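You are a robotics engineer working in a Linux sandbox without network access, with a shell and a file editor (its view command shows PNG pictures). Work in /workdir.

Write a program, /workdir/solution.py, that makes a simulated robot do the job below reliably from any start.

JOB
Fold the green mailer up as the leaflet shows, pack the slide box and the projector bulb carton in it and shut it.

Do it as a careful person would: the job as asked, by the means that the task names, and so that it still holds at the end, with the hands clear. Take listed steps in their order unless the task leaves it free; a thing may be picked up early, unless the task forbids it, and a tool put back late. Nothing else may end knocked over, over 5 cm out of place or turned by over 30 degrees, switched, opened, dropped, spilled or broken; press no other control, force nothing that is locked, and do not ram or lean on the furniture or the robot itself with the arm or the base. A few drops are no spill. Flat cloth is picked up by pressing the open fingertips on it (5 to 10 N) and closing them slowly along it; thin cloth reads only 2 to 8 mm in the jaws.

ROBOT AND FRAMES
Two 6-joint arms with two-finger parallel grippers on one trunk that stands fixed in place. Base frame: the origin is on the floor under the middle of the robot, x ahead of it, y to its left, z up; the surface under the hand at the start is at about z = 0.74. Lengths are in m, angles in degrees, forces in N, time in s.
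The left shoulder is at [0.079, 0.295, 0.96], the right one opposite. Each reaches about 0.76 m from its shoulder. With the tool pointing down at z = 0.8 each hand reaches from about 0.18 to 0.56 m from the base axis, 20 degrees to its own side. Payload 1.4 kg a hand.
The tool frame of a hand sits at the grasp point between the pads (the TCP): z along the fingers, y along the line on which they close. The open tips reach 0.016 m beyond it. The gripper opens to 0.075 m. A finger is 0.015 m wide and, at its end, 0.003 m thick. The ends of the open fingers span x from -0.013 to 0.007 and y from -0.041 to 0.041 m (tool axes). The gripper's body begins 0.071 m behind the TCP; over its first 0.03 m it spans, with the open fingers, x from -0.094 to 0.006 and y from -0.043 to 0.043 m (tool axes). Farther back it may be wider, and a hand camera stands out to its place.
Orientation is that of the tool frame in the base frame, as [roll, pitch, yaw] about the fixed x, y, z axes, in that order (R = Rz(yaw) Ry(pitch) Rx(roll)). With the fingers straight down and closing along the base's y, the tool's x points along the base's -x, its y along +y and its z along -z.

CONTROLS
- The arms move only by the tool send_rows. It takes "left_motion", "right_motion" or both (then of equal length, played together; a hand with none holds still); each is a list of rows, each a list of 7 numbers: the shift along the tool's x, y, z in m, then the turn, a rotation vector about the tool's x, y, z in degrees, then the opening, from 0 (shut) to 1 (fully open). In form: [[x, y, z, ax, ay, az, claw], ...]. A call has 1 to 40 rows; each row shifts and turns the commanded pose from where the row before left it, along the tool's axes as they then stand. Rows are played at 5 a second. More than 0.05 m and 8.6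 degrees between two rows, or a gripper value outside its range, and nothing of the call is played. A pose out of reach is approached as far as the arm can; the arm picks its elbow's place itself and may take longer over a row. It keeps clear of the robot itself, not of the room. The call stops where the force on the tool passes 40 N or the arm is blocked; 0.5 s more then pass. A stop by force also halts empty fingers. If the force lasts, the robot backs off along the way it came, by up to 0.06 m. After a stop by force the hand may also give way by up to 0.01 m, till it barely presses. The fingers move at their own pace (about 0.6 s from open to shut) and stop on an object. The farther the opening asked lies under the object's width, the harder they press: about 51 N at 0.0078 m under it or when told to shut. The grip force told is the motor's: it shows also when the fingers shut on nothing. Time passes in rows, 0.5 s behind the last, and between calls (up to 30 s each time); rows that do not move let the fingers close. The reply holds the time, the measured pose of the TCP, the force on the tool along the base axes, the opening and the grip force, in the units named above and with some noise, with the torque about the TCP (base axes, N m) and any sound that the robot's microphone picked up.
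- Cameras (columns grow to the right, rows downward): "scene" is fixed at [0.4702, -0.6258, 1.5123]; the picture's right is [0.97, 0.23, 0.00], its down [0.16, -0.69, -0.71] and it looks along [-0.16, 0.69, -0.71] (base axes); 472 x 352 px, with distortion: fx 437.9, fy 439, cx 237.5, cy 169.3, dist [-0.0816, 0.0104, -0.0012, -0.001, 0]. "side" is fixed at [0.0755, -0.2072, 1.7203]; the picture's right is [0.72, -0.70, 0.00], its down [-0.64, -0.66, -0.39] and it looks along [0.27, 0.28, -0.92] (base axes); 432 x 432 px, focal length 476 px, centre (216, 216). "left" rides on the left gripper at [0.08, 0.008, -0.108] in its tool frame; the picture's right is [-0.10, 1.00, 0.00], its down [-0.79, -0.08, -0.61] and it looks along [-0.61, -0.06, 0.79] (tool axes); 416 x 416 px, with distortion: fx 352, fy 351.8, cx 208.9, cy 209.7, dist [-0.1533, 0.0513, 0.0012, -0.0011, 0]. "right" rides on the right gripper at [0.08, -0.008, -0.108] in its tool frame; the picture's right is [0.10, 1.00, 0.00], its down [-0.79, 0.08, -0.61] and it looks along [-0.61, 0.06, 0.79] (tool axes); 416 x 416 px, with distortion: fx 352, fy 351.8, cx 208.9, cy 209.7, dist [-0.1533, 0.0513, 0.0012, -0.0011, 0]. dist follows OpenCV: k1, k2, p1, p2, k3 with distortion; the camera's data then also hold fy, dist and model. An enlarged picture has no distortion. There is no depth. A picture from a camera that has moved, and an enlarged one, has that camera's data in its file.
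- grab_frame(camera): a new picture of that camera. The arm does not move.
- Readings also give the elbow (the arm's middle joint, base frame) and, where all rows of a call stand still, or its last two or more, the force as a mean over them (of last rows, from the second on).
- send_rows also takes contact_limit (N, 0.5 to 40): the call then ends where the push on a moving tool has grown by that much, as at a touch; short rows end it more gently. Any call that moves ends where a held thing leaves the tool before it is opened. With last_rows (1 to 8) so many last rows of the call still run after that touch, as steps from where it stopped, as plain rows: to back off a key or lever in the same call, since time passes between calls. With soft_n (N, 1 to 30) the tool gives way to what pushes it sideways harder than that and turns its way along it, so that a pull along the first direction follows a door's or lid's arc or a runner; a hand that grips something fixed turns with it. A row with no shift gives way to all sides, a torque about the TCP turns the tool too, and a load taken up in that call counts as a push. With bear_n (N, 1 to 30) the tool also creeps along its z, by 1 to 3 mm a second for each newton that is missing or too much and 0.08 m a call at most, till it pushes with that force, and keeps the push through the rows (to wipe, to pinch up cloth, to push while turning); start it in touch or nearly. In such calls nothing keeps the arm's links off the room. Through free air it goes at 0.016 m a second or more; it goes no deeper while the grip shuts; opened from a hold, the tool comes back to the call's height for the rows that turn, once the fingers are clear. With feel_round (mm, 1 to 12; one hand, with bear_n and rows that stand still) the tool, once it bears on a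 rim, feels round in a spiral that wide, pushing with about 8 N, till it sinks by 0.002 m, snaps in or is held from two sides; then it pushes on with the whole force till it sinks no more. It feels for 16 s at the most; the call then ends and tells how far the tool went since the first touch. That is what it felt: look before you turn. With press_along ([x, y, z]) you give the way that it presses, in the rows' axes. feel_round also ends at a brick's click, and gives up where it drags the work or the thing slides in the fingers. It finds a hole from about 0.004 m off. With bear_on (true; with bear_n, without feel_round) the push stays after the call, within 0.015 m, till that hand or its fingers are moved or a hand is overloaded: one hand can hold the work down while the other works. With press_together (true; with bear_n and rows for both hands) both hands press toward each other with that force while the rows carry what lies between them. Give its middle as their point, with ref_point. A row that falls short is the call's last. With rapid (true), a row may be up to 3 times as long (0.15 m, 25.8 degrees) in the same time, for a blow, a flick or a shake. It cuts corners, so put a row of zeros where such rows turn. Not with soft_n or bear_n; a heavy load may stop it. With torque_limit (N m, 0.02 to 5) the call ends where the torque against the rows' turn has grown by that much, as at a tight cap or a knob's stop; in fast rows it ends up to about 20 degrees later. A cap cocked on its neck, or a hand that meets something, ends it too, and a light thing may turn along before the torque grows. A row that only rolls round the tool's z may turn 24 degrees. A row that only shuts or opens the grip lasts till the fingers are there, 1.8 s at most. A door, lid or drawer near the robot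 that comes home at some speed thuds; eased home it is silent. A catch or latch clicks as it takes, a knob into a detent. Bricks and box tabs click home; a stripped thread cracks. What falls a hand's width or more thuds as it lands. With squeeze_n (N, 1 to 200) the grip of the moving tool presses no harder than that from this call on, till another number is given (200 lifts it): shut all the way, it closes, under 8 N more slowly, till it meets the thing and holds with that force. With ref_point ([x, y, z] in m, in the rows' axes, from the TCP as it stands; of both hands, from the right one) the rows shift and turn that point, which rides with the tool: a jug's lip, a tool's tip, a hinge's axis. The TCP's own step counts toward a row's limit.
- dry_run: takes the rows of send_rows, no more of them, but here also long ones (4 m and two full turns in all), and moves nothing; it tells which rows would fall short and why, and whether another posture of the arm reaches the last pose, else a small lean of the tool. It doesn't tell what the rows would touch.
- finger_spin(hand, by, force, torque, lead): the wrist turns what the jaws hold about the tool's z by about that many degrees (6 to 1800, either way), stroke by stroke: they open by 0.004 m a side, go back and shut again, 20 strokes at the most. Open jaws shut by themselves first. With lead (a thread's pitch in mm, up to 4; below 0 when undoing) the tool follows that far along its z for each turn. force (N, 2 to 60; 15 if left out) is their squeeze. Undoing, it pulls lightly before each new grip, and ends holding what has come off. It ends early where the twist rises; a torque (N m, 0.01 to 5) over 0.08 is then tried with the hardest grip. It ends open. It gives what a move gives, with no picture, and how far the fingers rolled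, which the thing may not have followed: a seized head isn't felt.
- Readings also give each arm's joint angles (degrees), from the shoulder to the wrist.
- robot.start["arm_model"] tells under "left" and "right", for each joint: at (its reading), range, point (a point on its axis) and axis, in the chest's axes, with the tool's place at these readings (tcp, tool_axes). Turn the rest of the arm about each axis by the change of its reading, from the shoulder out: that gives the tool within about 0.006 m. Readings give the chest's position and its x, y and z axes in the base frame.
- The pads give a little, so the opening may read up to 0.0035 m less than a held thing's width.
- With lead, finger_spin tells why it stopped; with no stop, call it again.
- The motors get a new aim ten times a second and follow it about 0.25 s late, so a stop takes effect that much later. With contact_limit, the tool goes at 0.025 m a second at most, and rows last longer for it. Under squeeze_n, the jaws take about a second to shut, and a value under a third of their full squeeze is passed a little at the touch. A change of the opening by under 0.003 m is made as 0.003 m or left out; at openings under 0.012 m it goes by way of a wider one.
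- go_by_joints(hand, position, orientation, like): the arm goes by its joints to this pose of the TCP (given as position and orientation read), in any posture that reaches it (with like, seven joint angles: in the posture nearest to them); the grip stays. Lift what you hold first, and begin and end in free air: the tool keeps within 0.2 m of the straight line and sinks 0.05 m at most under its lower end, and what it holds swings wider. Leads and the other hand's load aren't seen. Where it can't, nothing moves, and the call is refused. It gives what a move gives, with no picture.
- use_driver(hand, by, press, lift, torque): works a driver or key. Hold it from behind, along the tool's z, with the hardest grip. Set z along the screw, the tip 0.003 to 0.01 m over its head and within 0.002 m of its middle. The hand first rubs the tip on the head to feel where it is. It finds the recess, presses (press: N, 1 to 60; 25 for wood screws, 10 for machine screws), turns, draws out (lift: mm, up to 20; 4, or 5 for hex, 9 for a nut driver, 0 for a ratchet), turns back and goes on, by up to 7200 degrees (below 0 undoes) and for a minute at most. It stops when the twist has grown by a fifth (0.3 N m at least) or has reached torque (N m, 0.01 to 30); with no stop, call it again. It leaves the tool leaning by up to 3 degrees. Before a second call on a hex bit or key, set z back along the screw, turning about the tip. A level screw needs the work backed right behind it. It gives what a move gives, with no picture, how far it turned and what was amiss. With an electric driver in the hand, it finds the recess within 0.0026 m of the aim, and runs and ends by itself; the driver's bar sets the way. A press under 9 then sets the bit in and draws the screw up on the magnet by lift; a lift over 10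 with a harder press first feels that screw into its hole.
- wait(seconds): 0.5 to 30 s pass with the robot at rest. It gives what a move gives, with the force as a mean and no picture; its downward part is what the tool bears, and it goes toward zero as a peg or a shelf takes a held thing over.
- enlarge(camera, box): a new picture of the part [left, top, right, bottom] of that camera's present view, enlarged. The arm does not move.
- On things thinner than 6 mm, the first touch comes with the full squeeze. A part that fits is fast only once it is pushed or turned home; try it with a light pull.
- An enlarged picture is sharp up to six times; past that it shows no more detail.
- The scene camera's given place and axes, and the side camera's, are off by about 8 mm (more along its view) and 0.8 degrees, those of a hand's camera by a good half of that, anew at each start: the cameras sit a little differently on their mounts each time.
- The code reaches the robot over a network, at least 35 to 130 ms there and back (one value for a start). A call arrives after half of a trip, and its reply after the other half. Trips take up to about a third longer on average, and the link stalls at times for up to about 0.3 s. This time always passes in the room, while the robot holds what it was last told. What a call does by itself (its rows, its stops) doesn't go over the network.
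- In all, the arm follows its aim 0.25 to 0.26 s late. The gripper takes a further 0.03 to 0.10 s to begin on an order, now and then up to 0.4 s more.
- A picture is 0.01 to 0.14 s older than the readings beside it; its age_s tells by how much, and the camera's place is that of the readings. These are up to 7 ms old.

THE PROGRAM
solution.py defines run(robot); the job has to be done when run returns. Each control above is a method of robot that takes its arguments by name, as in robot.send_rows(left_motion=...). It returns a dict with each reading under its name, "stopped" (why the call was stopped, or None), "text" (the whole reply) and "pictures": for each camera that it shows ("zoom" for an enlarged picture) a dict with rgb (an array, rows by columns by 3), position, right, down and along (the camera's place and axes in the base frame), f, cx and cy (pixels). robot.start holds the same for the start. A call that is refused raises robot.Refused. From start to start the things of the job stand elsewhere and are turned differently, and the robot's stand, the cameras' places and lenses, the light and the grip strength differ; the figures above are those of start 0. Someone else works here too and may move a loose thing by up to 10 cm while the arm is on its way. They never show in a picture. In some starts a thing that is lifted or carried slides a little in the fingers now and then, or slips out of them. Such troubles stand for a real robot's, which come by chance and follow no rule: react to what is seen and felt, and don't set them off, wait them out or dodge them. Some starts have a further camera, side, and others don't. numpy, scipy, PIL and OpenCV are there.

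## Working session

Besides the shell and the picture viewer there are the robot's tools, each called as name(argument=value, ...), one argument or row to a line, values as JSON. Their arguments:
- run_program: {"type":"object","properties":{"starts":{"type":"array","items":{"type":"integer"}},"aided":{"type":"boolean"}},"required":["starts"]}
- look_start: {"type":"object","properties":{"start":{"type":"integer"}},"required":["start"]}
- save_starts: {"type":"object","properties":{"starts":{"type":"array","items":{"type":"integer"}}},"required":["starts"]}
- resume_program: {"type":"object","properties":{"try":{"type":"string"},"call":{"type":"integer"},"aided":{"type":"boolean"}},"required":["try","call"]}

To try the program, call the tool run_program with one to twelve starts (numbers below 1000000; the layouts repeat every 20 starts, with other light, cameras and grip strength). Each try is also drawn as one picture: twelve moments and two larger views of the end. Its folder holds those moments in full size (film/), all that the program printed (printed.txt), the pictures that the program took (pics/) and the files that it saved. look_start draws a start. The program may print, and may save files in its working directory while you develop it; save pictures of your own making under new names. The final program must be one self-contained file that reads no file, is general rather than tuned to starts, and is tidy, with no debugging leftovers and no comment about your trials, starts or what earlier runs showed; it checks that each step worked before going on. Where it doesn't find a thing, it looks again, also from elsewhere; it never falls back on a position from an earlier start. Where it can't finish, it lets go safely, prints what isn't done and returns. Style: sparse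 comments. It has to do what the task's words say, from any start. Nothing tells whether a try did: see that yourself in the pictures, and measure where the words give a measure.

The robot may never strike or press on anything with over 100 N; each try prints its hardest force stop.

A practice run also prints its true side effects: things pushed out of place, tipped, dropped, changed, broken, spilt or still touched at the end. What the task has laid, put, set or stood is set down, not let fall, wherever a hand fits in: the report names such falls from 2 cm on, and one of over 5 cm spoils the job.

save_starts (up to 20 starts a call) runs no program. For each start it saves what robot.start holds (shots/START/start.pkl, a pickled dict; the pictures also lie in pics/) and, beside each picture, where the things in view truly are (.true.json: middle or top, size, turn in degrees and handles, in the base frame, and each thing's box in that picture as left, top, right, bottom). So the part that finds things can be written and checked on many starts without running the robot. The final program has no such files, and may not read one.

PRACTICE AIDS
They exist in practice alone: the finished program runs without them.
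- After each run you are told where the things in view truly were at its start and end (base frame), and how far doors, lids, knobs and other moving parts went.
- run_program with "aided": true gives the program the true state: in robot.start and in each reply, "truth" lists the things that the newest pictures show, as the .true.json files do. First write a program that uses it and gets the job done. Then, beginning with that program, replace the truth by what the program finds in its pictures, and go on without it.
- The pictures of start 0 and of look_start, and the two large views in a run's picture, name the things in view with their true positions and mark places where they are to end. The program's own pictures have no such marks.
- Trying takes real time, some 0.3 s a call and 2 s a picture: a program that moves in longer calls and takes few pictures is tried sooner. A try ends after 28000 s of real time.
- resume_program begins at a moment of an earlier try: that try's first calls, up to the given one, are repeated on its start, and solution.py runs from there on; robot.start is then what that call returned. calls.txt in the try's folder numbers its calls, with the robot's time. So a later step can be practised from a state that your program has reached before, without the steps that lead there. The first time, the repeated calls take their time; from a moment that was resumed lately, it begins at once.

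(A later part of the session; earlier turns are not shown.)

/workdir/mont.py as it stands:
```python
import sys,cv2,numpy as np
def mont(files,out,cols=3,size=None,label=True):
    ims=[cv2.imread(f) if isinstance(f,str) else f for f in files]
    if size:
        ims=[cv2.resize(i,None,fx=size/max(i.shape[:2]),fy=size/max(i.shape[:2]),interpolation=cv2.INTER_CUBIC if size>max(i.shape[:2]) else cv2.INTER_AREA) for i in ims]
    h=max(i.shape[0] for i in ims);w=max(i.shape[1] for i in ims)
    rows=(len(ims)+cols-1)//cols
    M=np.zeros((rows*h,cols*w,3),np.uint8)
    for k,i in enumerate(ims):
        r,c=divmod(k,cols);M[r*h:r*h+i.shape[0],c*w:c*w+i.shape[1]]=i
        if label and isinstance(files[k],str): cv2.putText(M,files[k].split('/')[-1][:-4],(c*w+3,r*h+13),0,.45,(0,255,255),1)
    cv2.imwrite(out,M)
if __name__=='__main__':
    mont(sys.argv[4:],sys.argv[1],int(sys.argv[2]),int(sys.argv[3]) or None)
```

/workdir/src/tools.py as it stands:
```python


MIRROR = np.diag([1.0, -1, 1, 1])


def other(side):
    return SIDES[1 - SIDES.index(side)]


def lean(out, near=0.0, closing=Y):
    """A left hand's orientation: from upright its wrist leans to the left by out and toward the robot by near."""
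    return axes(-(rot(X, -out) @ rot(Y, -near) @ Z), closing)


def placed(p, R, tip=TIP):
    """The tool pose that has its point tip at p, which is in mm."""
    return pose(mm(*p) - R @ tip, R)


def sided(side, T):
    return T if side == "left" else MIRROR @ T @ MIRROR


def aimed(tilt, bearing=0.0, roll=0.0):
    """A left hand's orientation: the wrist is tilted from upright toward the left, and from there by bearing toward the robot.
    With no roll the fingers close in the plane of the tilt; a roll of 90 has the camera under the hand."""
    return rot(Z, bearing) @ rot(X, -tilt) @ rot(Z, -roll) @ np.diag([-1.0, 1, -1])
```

```bash
cd /workdir && cat src/room.py src/cam0.py src/devkit.py
```

```text
TABLE = 0.74
SIZE = {"slide box": mm(100, 54, 19), "bulb carton": mm(85, 40, 19)}
HOME, WORK = (pose([x, -0.01, TABLE + HALF]) for x in (0.30, 0.40))
PARK = {"left": pose([0.47, 0.295, TABLE]), "right": pose([0.51, -0.23, TABLE], rot(Z, 90))}


def rectangle(T, low, high):
    return at(T, [(low[0], low[1], 0), (high[0], low[1], 0), (high[0], high[1], 0), (low[0], high[1], 0)])


def footprint(name, T, fingers=0.0):
    half = SIZE[name] / 2 + fingers * Y
    return rectangle(T, -half, half)


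def sweep(A, B):
    """The ground that the flat mailer covers on its way from A to B."""
    return [at(blend(A, B, s), np.pad(p[3], ((0, 0), (0, 1)))) for s in np.linspace(0, 1, 12) for p in PANELS.values()]


ELBOW_ROOM = sweep(HOME, HOME) + [rectangle(HOME, mm(-130, -235), mm(165, 235)), rectangle(HOME, mm(60, 0), mm(230, 250))]


class Ground:
    """How far places on the table are from a set of outlines."""

    CELL, CORNER = 0.004, np.array([0, -0.7])

    def __init__(self, outlines):
        free = np.ones((350, 250), np.uint8)
        for outline in outlines:
            cv2.fillPoly(free, [self.cells(outline)], 0)
        self.room = self.CELL * cv2.distanceTransform(free, cv2.DIST_L2, 5)

    def cells(self, points):
        return np.clip((points[:, :2] - self.CORNER) / self.CELL + 0.5, 0, (249, 349)).astype(np.int32)

    def around(self, outline):
        edge = np.linspace(outline, np.roll(outline, 1, 0), 12).reshape(-1, 3)
        return self.room[tuple(self.cells(edge).T[::-1])].min()


def grasps(steep=False):
    """Tool poses in an item's frame, the best first."""
    leans = ((0, 0), (12, 0)) if steep else ((12, 0), (0, 0), (25, 0), (-15, 0), (35, 0), (-30, 0), (12, 10), (12, -10), (30, 10), (30, -10), (-30, 10), (-30, -10))
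    return [placed((0, 0, 7 + abs(pitch) / 10), rot(Z, yaw) @ rot(Y, -pitch) @ rot(X, roll) @ lean(0)) for pitch, roll in leans for yaw in (0, 180)]


def spots(side):
    """Places to put an item down, the best first."""
    best = PARK[side]
    all_ = [pose([x, y, TABLE], rot(Z, yaw)) for x in np.arange(0.325, 0.53, 0.015) for y in np.arange(-0.28, 0.3, 0.0125) for yaw in (0, 90)]
    return [best] + sorted(all_, key=lambda T: np.linalg.norm(T[:3, 3] - best[:3, 3]))


def project(cam, P):
    d = np.asarray(P, float) - cam["position"]
    z = d @ cam["along"]
    x, y = d @ cam["right"] / z, d @ cam["down"] / z
    if "dist" in cam:
        k1, k2, p1, p2, k3 = cam["dist"]
        r2 = x * x + y * y
        g = 1 + r2 * (k1 + r2 * (k2 + r2 * k3))
        x, y = x * g + 2 * p1 * x * y + p2 * (r2 + 2 * x * x), y * g + p1 * (r2 + 2 * y * y) + 2 * p2 * x * y
    return np.stack([cam["cx"] + cam["f"] * x, cam["cy"] + cam.get("fy", cam["f"]) * y], -1)


def zoom(robot, name, P, half):
    cam = robot.start["pictures"].get(name) or CAMS[name]
    u, v = project(cam, P)
    r = cam["f"] * half / ((np.asarray(P) - cam["position"]) @ cam["along"])
    h, w = cam["rgb"].shape[:2]
    return robot.enlarge(camera=name, box=[int(max(0, u - r)), int(max(0, v - r)), int(min(w, u + r)), int(min(h, v + r))])


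import pickle, glob, os
CAL = {18: {'left': [0.81, 0.56, -1.57, 1.56, 4.57, -1.37], 'right': [1.22, -0.5, -0.09, -1.26, 1.27, -0.28]},
       15: {'left': [-0.53, -0.36, -0.32, -1.53, -0.05, -1.85], 'right': [-0.09, -0.51, 0.12, -3.15, -1.98, -2.06]}}


class Counted:
    def __init__(self, robot, n=0):
        self.robot, self.n, self.start, self.Refused, self.truth, self.time = robot, n, robot.start, robot.Refused, robot.start.get('truth', []), robot.start['time']

    def __getattr__(self, name):
        def call(**k):
            self.n += 1
            r = getattr(self.robot, name)(**k)
            self.truth, self.time = r.get('truth', self.truth), r.get('time', self.time)
            return r
        return call


def nick(n):
    n = n.replace("green mailer", "").replace("wall", "").replace("flap", "").strip()
    return "".join(w[0].upper() if w in ("left", "right") else w[:2] for w in n.split())


def true_frame():
    for t in RB.truth:
        if t["name"] == "green mailer":
            return pose([*t["centre"][:2], 0.7415], rot(Z, (t["yaw"] + 180) % 180 - 90))


def angles():
    s = " ".join(f"{nick(t['name'])}={t['now']:.0f}" for t in sorted(RB.truth, key=lambda t: t["name"]) if "now" in t and t["name"].startswith("green") and abs(t["now"]) > 0.6)
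    m = [t for t in RB.truth if t["name"] == "green mailer"]
    return s + (f" | {m[0]['centre']} y{(m[0]['yaw']+180)%180-90:.0f} t{m[0]['tilt']}" if m else "")


def f3(v, k=1000):
    return "[" + " ".join(f"{x*k:.0f}" for x in v) + "]"


def log(tag, s=None):
    if s is None:
        return print(tag, angles())
    a, Mi = JOB.arms[s], inv(JOB.frame)
    print(tag, s[0], f3(at(Mi @ a.aim, TIP)), 'e', f3(at(Mi @ a.true(), TIP) - at(Mi @ a.aim, TIP)), f3(Mi[:3, :3] @ turn_of(a.true()[:3, :3] @ a.aim[:3, :3].T), 1),
          f'g{a.opening*1000:.1f}', angles())


def peek(p=(0, 0, 40), h=.2, cam='scene'):
    c = CAMS[cam]
    P = at(JOB.frame, np.array(p) / 1000)
    u, v = project(c, P)
    r = c["f"] * h / ((P - c["position"]) @ c["along"])
    H, W = c["rgb"].shape[:2]
    return RB.enlarge(camera=cam, box=[int(max(0, u - r)), int(max(0, v - r)), int(min(W, u + r)), int(min(H, v + r))])


def true_angles():
    out = {}
    for t in RB.truth:
        if "now" in t and t["name"].startswith("green mailer "):
            n = t["name"][13:].replace(" wall top", " top").replace(" wall", "").replace("lid wing", "wing").replace(" flap", "").replace("lid tuck", "tuck")
            out[n] = t["now"]
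    return out


def full(cams=('side', 'left', 'right')):
    T, P = {}, {}
    for c in cams:
        P[c] = RB.grab_frame(camera=c)['pictures'][c]
        T.update({t['name']: t for t in RB.truth})
    P['zoom'] = peek((20, 0, 50), 0.25)['pictures']['zoom']
    T.update({t['name']: t for t in RB.truth})
    RB.truth = list(T.values())
    pickle.dump((P, RB.truth, {s: (JOB.arms[s].read, JOB.arms[s].q, JOB.arms[s].push, JOB.arms[s].true(), JOB.arms[s].opening) for s in SIDES}), open(f'view_{RB.n:03d}.pkl', 'wb'))


def save(name):
    arms = JOB.arms
    arms.wait(0.5)
    robot, now, jr = arms.robot, arms.now, JOB.robot
    arms.robot = JOB.robot = arms.now = None
    pickle.dump((RB.n, RB.time, name, CAMS, {k: v for k, v in JOB.__dict__.items() if k != 'arms'},
                 {s: {k: v for k, v in arms[s].__dict__.items() if k != 'kin'} for s in SIDES}, MODEL), open(f'ck_{name}.pkl', 'wb'))
    arms.robot, arms.now, JOB.robot = robot, now, jr
    print(f'== {name} done at call {RB.n}, t={RB.time:.0f}')


def begin(robot, cls):
    """Returns the name of the last stage that is done."""
    global RB, JOB, CAMS, MODEL
    done = None
    if robot.start['time'] > 0:
        best = None
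        for f in sorted(glob.glob('/workdir/runs/*/ck_*.pkl'), reverse=True):
            ck = pickle.load(open(f, 'rb'))
            if abs(ck[1] - robot.start['time']) < 0.02 and all(np.abs(ck[5][s]['read'][:3, 3] - robot.start[s + '_position']).max() < 5e-4 for s in SIDES):
                best = ck
                break
        n, _, done, CAMS, job, arms, MODEL = best
        robot.start['arm_model'] = MODEL
        RB = Counted(robot, n)
        JOB = cls(RB)
        JOB.__dict__.update({k: v for k, v in job.items() if k != 'robot'})
        for s in SIDES:
            JOB.arms[s].__dict__.update(arms[s])
            JOB.arms[s].push = np.r_[JOB.arms[s].push, 0, 0, 0][:6]
    else:
        RB, CAMS, MODEL = Counted(robot), robot.start['pictures'], robot.start['arm_model']
        JOB = cls(RB)
    return done
```

```bash
cd /workdir && cat src/job.py; cat src/exp.py
```

```text
def pad(gap):
    """The inner corner of the outer finger's tip, as a point of a left hand."""
    return np.array([0, gap / 2, 0.016])


def behind(end, degrees, r, v, off):
    """The point off mm outside the back wall (end 1) or the front wall (end -1), r from its crease."""
    c, s = np.cos(np.radians(degrees)), np.sin(np.radians(degrees))
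    return np.array([end * (51.7 + r * c + off * s), v, r * s - off * c])


def fold_force(end, degrees, r, rest=0.0, down=0.0):
    """What it takes to hold a wall there, plus a share of that toward the crease."""
    a = np.radians(degrees)
    force = 4.7 * np.clip(degrees - rest, 0, 0.45 * degrees + 3) / r
    return force * np.array([-end * (np.sin(a) + down * np.cos(a)), 0, np.cos(a) - down * np.sin(a)])


def slack(goal):
    goal.push = np.zeros(3)
    return goal


class Job:
    def __init__(self, robot):
        self.robot, self.arms = robot, Arms(robot)
        self.frame = np.eye(4)
        self.angle = dict.fromkeys(CREASES, 0.0)

    def goal(self, side, T, gap=None, push=(0, 0, 0), tip=TIP):
        """A goal given for the left hand in the mailer's frame; the right hand takes its mirror image."""
        flip = np.array([1, 1 if side == "left" else -1, 1])
        return Goal(self.frame @ sided(side, T), gap, self.frame[:3, :3] @ (flip * push), flip * tip)

    def point(self, side, p, R, gap=None, push=(0, 0, 0), tip=TIP):
        return self.goal(side, placed(p, R, tip), gap, push, tip)

    def where(self, side, tip=TIP):
        """Where a point of the hand is, in mm and as a left hand would have it."""
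        return 1000 * at(sided(side, inv(self.frame) @ self.arms[side].true()), tip)

    def move(self, side, *goals, **options):
        self.arms.go({side: list(goals)}, **options)

    def press(self, side, force=18):
        """Bears down where the hand is, as hard as its soft wrist allows."""
        a = self.arms[side]
        give = np.degrees(np.abs(a.torques(a.aim_q, np.r_[Z, np.cross(a.aim[:3, :3] @ TIP, Z)])[1] / STIFF)).max()
        self.move(side, Goal(push=-Z * min(force, 10 / give)))

    def hold(self, side, u, v, R, gap=0.06):
        self.move(side, self.point(side, (u, v, 40), R, gap), self.point(side, (u, v, 14), R), step=0.025)
        self.move(side, self.point(side, (u, v, 2), R), step=0.004)
        self.press(side)
        self.held = (side, self.arms[side].true(), self.frame, self.arms[side].push[:3])

    def carried(self):
        """The mailer's frame, as it has given with the hand that holds it."""
        side, was, frame, _ = self.held
        now = self.arms[side].true()
        shift = (at(now, TIP) - at(was, TIP)) * [1, 1, 0]
        return pose(shift) @ about(at(was, TIP), Z, swing(was[:3, 1], now[:3, 1], Z)) @ frame

    def against(self, side, goals, **options):
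        """Moves one hand while the holding hand takes up its push."""
        holder, was, _, bear = self.held
        braces = []
        for g in goals:
            level = g.push * [1, 1, 0]
            braces.append(Goal(push=bear - 0.7 * level, twist=-0.7 * np.cross(at(g.T, g.tip) - at(was, TIP), level)[2]))
        self.arms.go({side: goals, holder: braces}, **options)

    def fold(self, side, name, finger, first):
        """Bends a wall as far over as it goes, so that it springs back to about upright."""
        for asked in (156, 166, 172):
            self.against(side, [finger(a) for a in np.linspace(first, asked, 2 + int((asked - first) / 8))])
            full()
            log(f'fold {asked:.0f}', side)
            self.arms.wait(15)
            first = 65
            self.against(side, [slack(finger(a)) for a in np.linspace(asked, first, 5)[1:]])
            self.see()
            log('rest', side)
            if self.angle[name] > 77:
                return
        raise Trouble(f"the {name} wall does not stay up")

    def rise(self, side, height=0.05):
        a = self.arms[side]
        self.move(side, Goal(a.aim, push=np.zeros(3)), Goal(pose(Z * height) @ a.aim))

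    def drag(self, side, target, u=-10):
        """Slides the mailer under two fingertips, which creep ahead of it on the way."""
        a, R = self.arms[side], lean(18, 0, X)
        for _ in range(6):
            miss, askew = target[:3, 3] - self.frame[:3, 3], swing(self.frame[:3, 0], target[:3, 0], Z)
            log(f'drag {f3(miss)} {askew:.1f}')
            if np.linalg.norm(miss) < 0.007 and abs(askew) < 2.5:
                return
            self.travel(side, self.point(side, (u, 0, 14), R).T, 0.06, 0.79)
            self.move(side, self.point(side, (u, 0, 2), R), Goal(push=-9 * Z), step=0.004)
            self.move(side, Goal(push=4 * unit(miss) - 9 * Z), Goal(pose(0.35 * miss + 0.002 * unit(miss)) @ target @ inv(self.frame) @ a.aim), step=0.012, turn=3)
            self.move(side, Goal(pose((at(a.true(), TIP) - at(a.aim, TIP)) * [1, 1, 0]) @ a.aim, push=-5 * Z))
            self.rise(side, 0.03)
            self.see()
        raise Trouble("the mailer does not slide into place")

    def pry(self, side, u, v, inward, degrees, margin=5, out=0):
        """Lifts a flat flap. One fingertip stands beyond its crease, the other pad grips its edge, and the hand rocks over."""
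        way = -1 if inward @ X > 0.5 else 1
        axis, upright = np.cross(Z, inward), rot(X, -out) @ axes(-Z, -way * inward)
        R, toe = rot(axis, -3) @ upright, pad(way * FULL)
        start = np.array([u, v, out / 9 - 1.5]) - margin * inward
        foot = start + 75 * inward + 3 * Z
        self.move(side, self.point(side, start + 40 * Z, R, FULL, tip=toe), self.point(side, start + 10 * Z, R, tip=toe))
        self.move(side, self.point(side, start, R, tip=toe), self.point(side, start + 55 * inward + 2.5 * Z, R, push=-(25 - out / 4) * Z, tip=pad(-way * 0.035)), step=0.004)
        log('pry0', side)

        def rocked(a):
            return self.point(side, foot, rot(axis, a) @ upright, 0.045, -(22 - out / 5) * Z, pad(-way * (FULL - margin / 1000)))

        self.move(side, Goal(gap=0.045), rocked(1), turn=0.5, squeeze_n=8)
        log('pry1', side)
        self.move(side, rocked(4), rocked(degrees), turn=7, rest=8, squeeze_n=14)
        peek((u, v if side == "left" else -v, 20), 0.1)
        log('pry2', side)
        self.move(side, Goal(gap=self.arms[side].opening + 0.005, push=np.zeros(3)), Goal(pose(0.03 * Z) @ self.arms[side].aim), squeeze_n=200)
        self.see()
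        log('pry3', side)

    def reaches(self, side, *poses):
        return all(self.arms[side].kin.solve(pose(Z * lift) @ T)[1] > 4 for T in poses for lift in (0, 0.07))

    def grasp(self, side, places, steep=False):
        return next((G for G in grasps(steep) if self.reaches(side, *(T @ G for T in places))), None)

    def travel(self, side, T, gap=None, height=0.86):
        """Goes up, across and down to T."""
        a = self.arms[side]
        way = [pose(Z * max(0, height - P[2, 3])) @ P for P in (a.aim, T)]
        self.move(side, *[Goal(P, gap) for P in way if a.kin.solve(P)[1] > 0], Goal(T, gap))

    def pick(self, side, name, G):
        T, width = self.item[name] @ G, SIZE[name][1]
        self.travel(side, pose(0.04 * Z) @ T, min(FULL, width + 0.022))
        self.move(side, Goal(T), step=0.01)
        self.move(side, Goal(gap=0), rest=7, squeeze_n=15)
        log('picked', side)
        if abs(self.arms[side].opening - width) > 0.006:
            raise Trouble(f"the {name} is not in the hand")

    def put(self, side, name, T):
        self.move(side, Goal(pose(0.012 * Z) @ T), step=0.02)
        self.move(side, Goal(T, push=-2 * Z), step=0.004)
        log('put', side)
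        self.move(side, Goal(gap=SIZE[name][1] + 0.005, push=np.zeros(3)), rest=2, squeeze_n=200)

    def clear(self, needed, wanted):
        """Takes the items off the ground that is needed, and if it can off the ground that is wanted later."""
        for name in self.item:
            side = "left" if self.item[name][1, 3] > 0 else "right"
            if Ground(needed).around(footprint(name, self.item[name])) > 0.01 and self.grasp(side, [self.item[name]], True) is not None:
                continue
            others = [footprint(n, T, 0.02) for n, T in self.item.items() if n != name]
            options = ((spot, self.grasp(side, [self.item[name], spot]))
                       for ground in (Ground(needed + wanted + others), Ground(needed + others))
                       for place in spots(side) if ground.around(footprint(name, place)) > 0.014
                       for spot in (place, place @ pose(R=rot(Z, 180))))
            spot, G = next((o for o in options if o[1] is not None), (None, None))
            if spot is None:
                raise Trouble(f"there is no place for the {name}")
            self.pick(side, name, G)
            self.travel(side, pose(0.04 * Z) @ spot @ G, height=0.83)
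            self.put(side, name, spot @ G)
            self.move(side, Goal(pose(0.07 * Z) @ spot @ G))
            self.item[name] = spot

    def survey(self):
        for s in SIDES:
            self.arms[s].offset = np.array(CAL[18][s])
            self.arms[s].resync()
        self.frame = true_frame()
        self.item = {n: pose([*t["centre"][:2], TABLE], rot(Z, t["yaw"])) for n in SIZE for t in RB.truth if t["name"].endswith(n)}

    def see(self):
        full()
        self.frame = true_frame()
        self.angle.update(true_angles())

    def square(self):
        self.clear(sweep(self.frame, HOME), ELBOW_ROOM)
        self.clear(sweep(self.frame, HOME) + ELBOW_ROOM, [])
        self.drag("right", HOME)

    def pry_back(self):
        self.move("right", self.point("right", (0, 200, 100), lean(20, 0, X)))
        self.pry("left", 113, 107, -X, 48, 4)

    def raise_back(self):
        gap = 0.06
        tip = pad(gap)

        def finger(a, v=66):
            return self.point("left", behind(1, a, 55, v, 2), aimed(81, 5, np.clip(a - 42, 0, 62)), gap, fold_force(1, a, 55, 15), tip)

        self.move("left", self.point("left", (70, 165, 70), aimed(30, 25), gap, tip=tip), self.point("left", (105, 150, 25), aimed(72, 5), tip=tip))
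        self.hold("right", -24, 62, lean(42, 0, X), 0.05)
        self.move("left", *[self.point("left", p, aimed(t, 5), tip=tip) for p, t in (((105, 135, 6), 72), ((105, 105, 10), 76), ((105, 66, 15), 80))], step=0.008)
        self.against("left", [finger(a) for a in np.linspace(25, 120, 13)])
        self.arms.wait(8)
        full()
        log('raised', 'left')
        self.against("left", [slack(g) for g in (finger(80), finger(65), finger(50), finger(50, 150))])
        self.rise("right", 0.03)
        self.move("left", self.point("left", (20, 230, 120), lean(30, 0, X)))
        self.see()
        log('out', 'left')

    def over_back(self):
        def finger(a, v=64, off=6):
            R = aimed(*(np.interp(a, (50, 57, 70, 90, 110, 140), k) for k in ((79, 78, 69, 65, 52, 45), (-9, -15, -23, -27, -37, -46), (0, -3, -14, -3, -4, 0))))
            return self.point("left", behind(1, a, 52, v, off), R, 0, fold_force(1, a, 52, 55, np.interp(a, (70, 90), (0, 0.3))))

        self.hold("right", -10, 155, lean(42, 0, X), 0.07)
        self.see()
        first = max(46, self.angle["back"])
        self.move("left", self.point("left", (85, 180, 50), aimed(70, -5), 0), finger(first, 150, 11), finger(first, 64, 8), step=0.02)
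        log('in', 'left')
        self.fold("left", "back", finger, first + 4)
        self.move("left", self.point("left", (90, 160, 70), aimed(55, -10)), self.point("left", (0, 230, 120), lean(20, 0, X)))
        self.rise("right", 0.06)

    def shift(self):
        self.drag("right", WORK, -20)
        self.move("right", self.point("right", (-10, 170, 80), lean(40, 0, X)))

    def pry_front(self):
        self.pry("left", -116.3, 66, X, 33, 4)
        self.pry("left", -115, 66, X, 33, 4)

    def fold_front(self):
        def finger(a, back=0):
            flank = np.radians(max(a, 76))
            p = behind(-1, a, 64.6, -45, 5 + back) + 12 * np.array([np.cos(flank), 0, -np.sin(flank)])
            force = fold_force(-1, a, 55, 10, np.interp(a, (10, 50, 80), (1.5, 0.7, 0.3)))
            return self.point("left", np.maximum(p, (-200, -100, 4)), lean(10, np.interp(a, (50, 150), (30, 20)), X), 0, force)

        self.hold("right", -10, 170, lean(42, 0, X), 0.07)
        self.travel("left", pose(-0.012 * X) @ finger(self.angle["front"]).T, 0, 0.83)
        peek((-60, 0, 30), 0.15)
        log('front', 'left')
        self.against("left", [finger(a) for a in range(int(self.angle["front"]), 60, 6)])
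        peek((-60, 0, 30), 0.15)
        log('front', 'left')
        self.fold("left", "front", finger, 60)
        self.rise("left", 0.06)
        self.see()
        log('out', 'left')

    def ear(self, side, wall):
        """Turns an ear in and presses it against its wall, so that it springs back to about square.
        Only the fingertip touches it, low down, as the wall would give otherwise."""
        end, name = (1 if wall == "back" else -1), f"left {wall} ear"
        tilts, yaws = ((-5, -5, 0, 19), (45, 55, 75, 75)) if wall == "back" else ((12, 12, 3, -10), (70,) * 4)

        def finger(a, shift=(0, 0, 0)):
            T = panel_poses(np.eye(4), {wall: 78, name: a})[name]
            tilt, yaw = (np.interp(a, (0, 45, 100, 160), k) for k in (tilts, yaws))
            p = np.maximum(1000 * at(T, mm(end * 69, 112, -6)), (-99, 0, 15)) + shift
            force = np.interp(a, (-10, 10, 50, 80, 170), (0, 3, 3, 1.8, 1.8))
            return self.point(side, p, rot(X, -37) @ rot(Y, -tilt) @ rot(Z, yaw) @ lean(0), 0, force * T[:3, 2])

        self.move(side, finger(-25, (0, 75, 80)), finger(-25, (10 * end, 45, 15)))
        self.move(side, finger(-25, (10 * end, 0, 0)), finger(-20), step=0.015)
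        for asked in (175,):
            self.against(side, [finger(a) for a in np.linspace(-10, asked, 21)])
            RB.grab_frame(camera=other(side))
            log('ear', side)
            self.arms.wait(2)
            self.against(side, [slack(finger(a)) for a in np.linspace(asked, 70, 12)[1:]] + [slack(finger(65, (0, 65, 85)))])
            self.see()
            log('rest')

    def ears(self, side):
        """The other hand stands in the box, where its fingers also keep the walls from passing upright."""
        holder, R = other(side), lean(15, 0, X)
        self.move(side, self.point(side, (-30, 210, 120), lean(30)))
        self.rise(holder, max(0, 0.84 - self.arms[holder].aim[2, 3]))
        self.move(holder, self.point(holder, (-5, 120, 100), R, 0.05), self.point(holder, (0, 45, 90), R))
        self.hold(holder, 0, 45, R, FULL)
        self.see()
        log('braced')
        self.ear(side, "back")
        self.ear(side, "front")

    def left_ears(self):
        self.ears("left")

    def right_ears(self):
        self.rise("right", 0.09)
        self.ears("right")

    def pry_side(self, side):
        self.move(side, self.point(side, (-28, 185, 100), lean(0)))
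        for _ in range(2):
            self.pry(side, -28, 218.3, -Y, 28, 4)

    def pry_right(self):
        self.rise("left", 0.09)
        self.move("left", self.point("left", (-20, 170, 110), lean(15, 0, X)))
        self.pry_side("right")

    def roll(self, side):
        holder = other(side)

        def finger(v, z, out, gap=0.0, push=(0, 0)):
            return self.point(side, (-25, v, z), lean(out), gap, (0, *push), pad(-gap))

        self.move(side, finger(235, 40, 40), finger(222, 5, 40))
        self.move(holder, self.point(holder, (-25, 120, 100), lean(10), 0), self.point(holder, (-25, 38, 90), lean(10)))
        self.hold(holder, -25, 38, lean(10), 0)
        path = []
        for a in range(5, 100, 10):
            r, c, s = np.interp(a, (5, 45, 95), (124, 112, 104)), np.cos(np.radians(a)), np.sin(np.radians(a))
            path.append(finger(83.3 + r * c, r * s - 4, 40, push=np.array([-s, c]) * min(a / 30, 1.3)))
        for a, out, gap in ((125, 32, 0), (145, 22, 0.02), (165, 12, 0.045), (180, 5, 0.06), (200, 0, 0.058), (220, 0, 0.048), (235, 0, 0.039)):
            c, s = np.cos(np.radians(a)), np.sin(np.radians(a))
            r = np.interp(a, (180, 235), (43, 55))
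            path.append(finger(78 + r * c + 3 * s, 65 + r * s - 3 * c, out, gap, np.array([-s, c]) * 2.5 * (a < 210)))
        for k, g in enumerate(path):
            self.against(side, [g])
            RB.grab_frame(camera='side')
            A = true_angles()
            print(k, [round(A.get(f'{side} {n}', -99)) for n in ('outer', 'top', 'inner')], f3(at(self.arms[side].true(), TIP) - at(self.arms[side].aim, TIP)), end=' ')
            if k in (4, 9, 13):
                peek((0, -80, 50), 0.15)
        peek((0, -80, 50), 0.15)
        self.move(side, finger(50, 12, 0, 0.035), finger(62, 10, 0, 0.023), finger(75, 10, 0, 0.01), step=0.004, squeeze_n=20)
        print(self.arms.now["text"][:300])
        full()
        log('closed', side)
        self.move(side, Goal(gap=0), rest=5)
        print(self.arms.now["text"][:300])
        full()
        log('squeezed', side)
        self.move(side, Goal(gap=0.035), rest=3, squeeze_n=200)
        self.rise(side, 0.08)
        self.see()
        log('left', side)

    def roll_right(self):
        self.roll("right")

    STAGES = "survey square pry_back raise_back over_back shift pry_front fold_front left_ears right_ears pry_right roll_right".split()


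def run(robot):
    done = begin(robot, Job)
    stages = Job.STAGES[Job.STAGES.index(done) + 1:] if done else Job.STAGES
    try:
        for name in stages:
            getattr(JOB, name)()
            save(name)
    except Trouble as e:
        print("TROUBLE", e)
        peek()
        log('end')cat: src/exp.py: No such file or directory
```

```bash
cd /workdir && cat exp.py; cat clr.py; cat d9.py; cat show.sh; ls
```

```text
def said():
    return [l for l in JOB.arms.now["text"].split("\n") if not l.startswith(("left_", "right_", "time", "chest")) and 'joints allow' not in l]


def sideang(side):
    s = said()
    RB.grab_frame(camera='side')
    A = true_angles()
    if f'{side} top' not in A:
        RB.grab_frame(camera=side)
        A.update(true_angles())
    return ' '.join(str(round(A.get(f'{side} {n}', -99))) for n in ('outer', 'top', 'inner')) + (str(s) if s else '')


def plumb(self, side="left"):
    self.move("right", self.point("right", (-20, 200, 100), lean(20)))
    self.see()
    for wall, end, r, d, near in (("back", 1, 30, 33, 40), ("front", -1, 35, 30, 20)):
        ear, first = f"{side} {wall} ear", self.angle[wall]

        def grip(a, up=0, gap=None, push=0):
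            T = panel_poses(np.eye(4), {wall: a, f"left {wall} ear": self.angle[ear]})[f"left {wall} ear"]
            R = lean(0, near - end * (90 - a))
            return self.point(side, 1000 * at(T, mm(end * (51.7 + r), 80 + d, 0)) - up * R[:, 2], R, gap, (0, 0, -push))

        self.move(side, grip(first, 70, 0.026), grip(first))
        self.move(side, Goal(gap=0), rest=6, squeeze_n=10)
        RB.grab_frame(camera=side)
        log('pinched', side)
        self.move(side, grip(first, push=4), grip(94, push=7), rest=3, turn=4)
        RB.grab_frame(camera=side)
        log('up', side)
        self.move(side, grip(86, push=0), rest=2, turn=2)
        RB.grab_frame(camera=side)
        log('eased', side)
        self.move(side, Goal(gap=0.016), grip(86, 60), squeeze_n=200)
        self.see()
        log('free', side)


def raised(self, side="right"):
    holder = other(side)

    def finger(v, z, out, gap=0.0, push=(0, 0)):
        return self.point(side, (-22, v, z), lean(out, 24), gap, (0, *push), pad(-gap))

    self.move(side, finger(235, 40, 40), finger(222, 7, 40))
    self.move(holder, self.point(holder, (-22, 60, 100), lean(15, 24), 0), self.point(holder, (-22, 34, 90), lean(15, 24)))
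    self.hold(holder, -15, 34, lean(15, 24), 0)

    def arc(a, r, force=0.0):
        c, s = np.cos(np.radians(a)), np.sin(np.radians(a))
        return finger(83.3 + r * c, r * s - 3, 40, push=np.array([-s, c]) * force)

    self.against(side, [arc(a, np.interp(a, (5, 35), (125, 116)), min(a / 30, 1.2)) for a in range(5, 106, 10)])
    print(sideang(side))
    self.against(side, [arc(80, 116), arc(55, 112), arc(40, 100), arc(40, 88)])
    print(sideang(side))
    self.against(side, [arc(a, 88, 1) for a in (55, 70, 85)])
    print(sideang(side))
    self.against(side, [finger(84, 84, 15, 0.07, (-1.5, 0))], rest=3)
    self.see()
    log('raised', side)


def rolled(self, side="right"):
    def finger(v, z, out, gap=0.0, push=(0, 0)):
        return self.point(side, (-22, v, z), lean(out, 24), gap, (0, *push), pad(-gap))

    for v, z, out, gap, f in ((76, 81, 15, 0.07, (-2, 0)), (68, 80, 15, 0.06, (-4, -2)), (64, 76, 12, 0.055, (-4, -4)), (61, 68, 10, 0.05, (-2, -5)), (58, 56, 8, 0.042, (0, -4)),
                              (56, 44, 4, 0.036, (1, -2)), (58, 32, 0, 0.03, (0, 0))):
        self.against(side, [finger(v, z, out, gap, f)], rest=2)
        print(sideang(side), f3(self.where(side, pad(-gap)), 1), end=' | ')
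    self.move(side, finger(66, 30, 0, 0.019), step=0.004, rest=3, squeeze_n=20)
    print(sideang(side))
    self.move(side, finger(75, 30, 0, 0.01), step=0.004, rest=4)
    print(sideang(side))
    self.move(side, Goal(gap=0), rest=5)
    print(sideang(side))
    self.move(side, Goal(gap=0.03), rest=5)
    print(sideang(side))
    self.see()
    log('end', side)


Job.rolled, Job.raised, Job.plumb = rolled, raised, plumb
Job.STAGES = Job.STAGES[:-1] + ["plumb", "raised", "rolled"]


def seat(self, side="right"):
    R = lean(0, 48)
    self.move(side, self.point(side, (-22, 80, 32), lean(0, 24), 0.013), rest=3)
    self.rise("left", 0.09)
    self.move("left", self.point("left", (-20, 170, 110), lean(15, 0, X)))
    self.move(side, self.point(side, (28, 80, 28), R, 0.0105), step=0.015, turn=5, rest=3, squeeze_n=10)
    print(sideang(side), self.arms[side].opening)
    for z, f in ((20, 2), (15, 6), (14, 12), (13, 18), (13, 26)):
        self.move(side, self.point(side, (28, 80, z), R, push=(0, 0, -f)), step=0.004, rest=2) if 0 else self.move(side, Goal(self.point(side, (28, 80, z), R).T, push=-f * Z, tip=mm(6, 0, -68)), step=0.004, rest=2)
        print(f, sideang(side), f3(self.where(side), 1), self.arms[side].force)
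    peek((0, -80, 50), 0.12)
    self.move(side, Goal(gap=0.04, push=0 * Z), rest=3, squeeze_n=200)
    self.rise(side, 0.08)
    self.see()
    log('stamped', side)


Job.seat = seat
Job.STAGES += ["seat"]
import pickle
for f in ('base','model','arms'): exec(open(f'/workdir/src/{f}.py').read())
from scipy.spatial.distance import cdist
st=pickle.load(open('/workdir/shots/18/start.pkl','rb'))
K={s:Kin(st['arm_model'][s],np.array(st['chest position'])) for s in SIDES}
def line(a,b,r,step=8):
    a,b=np.array(a,float),np.array(b,float); n=max(2,int(np.linalg.norm(b-a)/step)+1)
    return np.c_[np.linspace(a,b,n),np.full(n,r)]
import functools
@functools.lru_cache(None)
def hand(gap,sign):
    P={}; f=[]; t0=[]
    for z,x0 in ((15,-5),(10,-11),(4,-17),(-3,-24),(-11,-32),(-20,-41),(-30,-52),(-40,-66),(-52,-96)):
        r=(2.5+.28*(16-z))/2
        for s in (1,-1): (t0 if z>5 else f).append(line([6-r,s*(gap/2+r),z],[x0+r,s*(gap/2+r),z],r))
    P['tip']=np.vstack(t0); P['finger']=np.vstack(f)
    w=max(44,gap/2+27)
    P['rail']=np.vstack([line([-91,y,z],[-1,y,z],7,10) for y in np.linspace(-37,37,7) for z in (-67,-81)]+[line([-91,s*(w-5),-65],[-1,s*(w-5),-65],5,10) for s in (1,-1)])
    P['box']=line([-85,-5,-97],[-85,5,-97],12)
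    P['cyl']=line([-44,0,-100],[-44,0,-170],29,15)
    P['cam']=np.vstack([line([-15,0,-122],[80,8*sign,-122],6),line([88,8*sign,-121],[88,8*sign,-121],18)])
    return {k:v/1000 for k,v in P.items()}
def body(s,T,gap):
    k=K[s]; q,m=k.solve(T); F,p,a=k.chain(q)
    P={n:np.c_[at(T,v[:,:3]),v[:,3]] for n,v in hand(round(gap*1000),1 if s=='left' else -1).items()}
    w=at(T,[-.044,0,-.166])
    P['m5']=line(w*1e3,(w+a[4]*.042)*1e3,30,15)/1e3
    P['j4']=line(p[3]*1e3,p[4]*1e3,32,15)/1e3
    P['fore']=line(p[2]*1e3,p[3]*1e3,32,15)/1e3
    return P,q,m
def poly_d(Q,O):
    A,B=O,np.roll(O,-1,0); E=B-A; D=Q[:,None]-A
    t=np.clip((D*E).sum(2)/(E*E).sum(1),0,1); d=np.linalg.norm(D-t[...,None]*E,axis=2).min(1)
    c=((A[:,1]>Q[:,1:])!=(B[:,1]>Q[:,1:]))&(Q[:,:1]<A[:,0]+(Q[:,1:]-A[:,1])*E[:,0]/np.where(E[:,1]==0,1e-12,E[:,1]))
    return np.where(c.sum(1)%2,0,d)
def dists(P,frame,ang):
    out={}; names=list(P); S=np.vstack([P[n] for n in names]); idx=np.cumsum([0]+[len(P[n]) for n in names[:-1]])
    def put(k,d):
        for n,v in zip(names,np.minimum.reduceat(d-S[:,3],idx)): out[n,k]=v*1000
    for k,T in panel_poses(frame,ang).items():
        if abs(T[2,2]-1)<1e-6 and T[2,3]<.742: continue
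        Q=at(inv(T),S[:,:3]); put(k,np.hypot(poly_d(Q[:,:2],PANELS[k][3]),Q[:,2])-HALF)
    put('table',S[:,2]-.743)
    d=np.maximum(np.array([-1,-1,.80])-S[:,:3],S[:,:3]-[.16,1,.89]); put('plate',np.linalg.norm(np.maximum(d,0),axis=1)+np.minimum(d.max(1),0))
    return out
def report(tag,frame,ang,hands,below=12,skip=('tip',)):
    B={}; s=tag
    for side,(T,gap) in hands.items():
        P,q,m=body(side,T,gap); B[side]=P; d=dists(P,frame,ang)
        s+=f" | {side[0]} q{q.round().astype(int).tolist()} sp{m:.0f} "+" ".join(f"{a}/{b.replace('left ','L').replace('right ','R')}:{v:.0f}" for (a,b),v in sorted(d.items(),key=lambda kv:kv[1]) if v<below and a not in skip)
    if len(B)==2:
        d={(i,j):(cdist(a[:,:3],b[:,:3])-a[:,3:]-b[:,3]).min()*1000 for i,a in B['left'].items() for j,b in B['right'].items()}
        k=min(d,key=d.get); s+=f" | LR {k[0]}/{k[1]}:{d[k]:.0f}"
    print(s)
exec(open('/workdir/opt.py').read())
M=pose([.40,-.01,.7415])
def P(side,p,R,tip=TIP): return M@sided(side,placed(p,R,tip))
E={'back':86,'front':86,'left back ear':90,'left front ear':90,'right back ear':90,'right front ear':90}
R=rot(X,-35)@rot(Y,-6)@rot(Z,85)@lean(0)
for side in ('right','left'):
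  h=other(side)
  if side=='left': E.update({'right outer':90,'right top':90,'right inner':90})
  for (v,z),(hv,hz,out),A in (((150,50),(38,5,8),(42,2,20)),((72,80),(38,5,8),(92,12,35)),((64,66),(38,5,8),(92,70,40)),((64,66),(-15,70,15),(92,70,40)),((64,66),(-32,42,20),(90,75,50)),((64,66),(-72,24,20),(90,90,90))):
    a=dict(E); a.update(dict(zip([side+' outer',side+' top',side+' inner'],A)))
    report(str((v,z,hv,hz)),M,a,{side:(P(side,(-12,v,z),R),0),h:(P(h,(-13,hv,hz),lean(out,22)),0)},9)
#!/bin/bash
# show.sh cols size n : montage of last n pics of last run
d=$(ls -d runs/* | tail -1); date +%T
python3 mont.py v/a.png $1 $2 $(ls $d/pics/*.png | tail -$3)
b.sh
cal1.py
cal2.py
cal3.py
clr.py
d1.py
d2.py
d3.py
d4.py
d5.py
d6.py
d7.py
d8.py
d9.py
dev.py
dry1.py
dry2.py
dry3.py
dry4.py
exp.py
fr1.py
fr2.py
g1.py
lay.py
mont.py
opt.py
pics
plot.py
pre.py
runs
shots
show.sh
solution.py
src
start0
t1.py
v
```

View /workdir/start0/pics/000_scene.png

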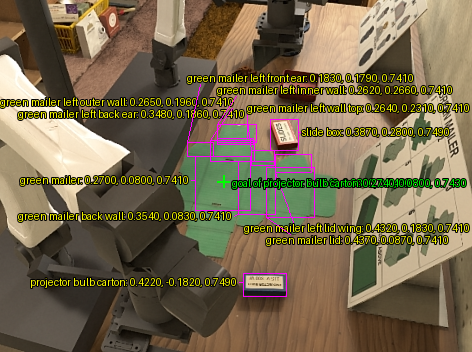

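```bash
cd /workdir && cat opt.py; ls runs | tail -8; ls runs/073_start18 runs/073_start18/pics | head -60; ls v; ls pics | head
```

```text
exec(open('/workdir/clr.py').read()); exec(open('/workdir/src/tools.py').read())
from scipy.optimize import minimize
def pad(g): return np.array([0,g/2,.016])
def score(par,p,ang,gap,tip,frames,ok,side='left',full=False):
    R=aimed(*par); worst=1e9; why=None
    for i,M in enumerate(frames):
        T=M@sided(side,placed(p,R,tip))
        if i==0:
            P,q,m=body(side,T,gap); d=dists(P,M,ang)
            for (a,b),v in d.items():
                if a=='tip' and b!='table' and not b.endswith('wing'): continue
                if a in('finger','tip') and b in ok: v+=ok[b]
                if v<worst: worst,why=v,(a,b)
        else: q,m=K[side].solve(T)
        if m<worst: worst,why=m,('ik',i,q.round().astype(int).tolist())
    return (worst,why) if full else -worst
def best(p,ang,gap,tip,frames,ok,starts,cap=12,side='left'):
    out=[]
    for s in starts:
        f=lambda x:max(score(x,p,ang,gap,tip,frames,ok,side),-cap)+.01*np.abs(x-s).sum()
        r=minimize(f,s,method='Nelder-Mead',options=dict(initial_simplex=np.array(s)+np.r_[[[0,0,0]],np.eye(3)*12],maxfev=90))
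        out.append((r.fun,r.x))
    x=min(out,key=lambda o:o[0])[1]; w,why=score(x,p,ang,gap,tip,frames,ok,side,True)
    return f"{x.round().astype(int).tolist()} {w:.0f} {why}"
def behind(th,r,v,off=5):
    c,s=np.cos(np.radians(th)),np.sin(np.radians(th))
    return (51.7+r*c+off*s,v,r*s-off*c)
068_start18
069_start18
070_start18
071_start18
072_start18
073_start18
074_start18
075_start18
runs/073_start18:
calls.txt
ck_raised.pkl
ck_rolled.pkl
film
film.png
pics
printed.txt
solution.py
view_256.pkl
view_283.pkl

runs/073_start18/pics:
296_side.json
296_side.png
298_side.json
298_side.png
300_side.json
300_side.png
302_side.json
302_side.png
303_left.json
303_left.png
304_right.json
304_right.png
305_zoom.json
305_zoom.png
309_side.json
309_side.png
311_side.json
311_side.png
313_side.json
313_side.png
315_side.json
315_side.png
317_side.json
317_side.png
319_side.json
319_side.png
321_side.json
321_side.png
323_side.json
323_side.png
325_side.json
325_side.png
327_side.json
327_side.png
329_side.json
329_side.png
330_side.json
330_side.png
331_left.json
331_left.png
332_right.json
332_right.png
333_zoom.json
333_zoom.png
a.png
b.png
c.txt
cal_011_start15.pkl
cal_011_start18.pkl
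dry.pkl
scene.png
side.png
```

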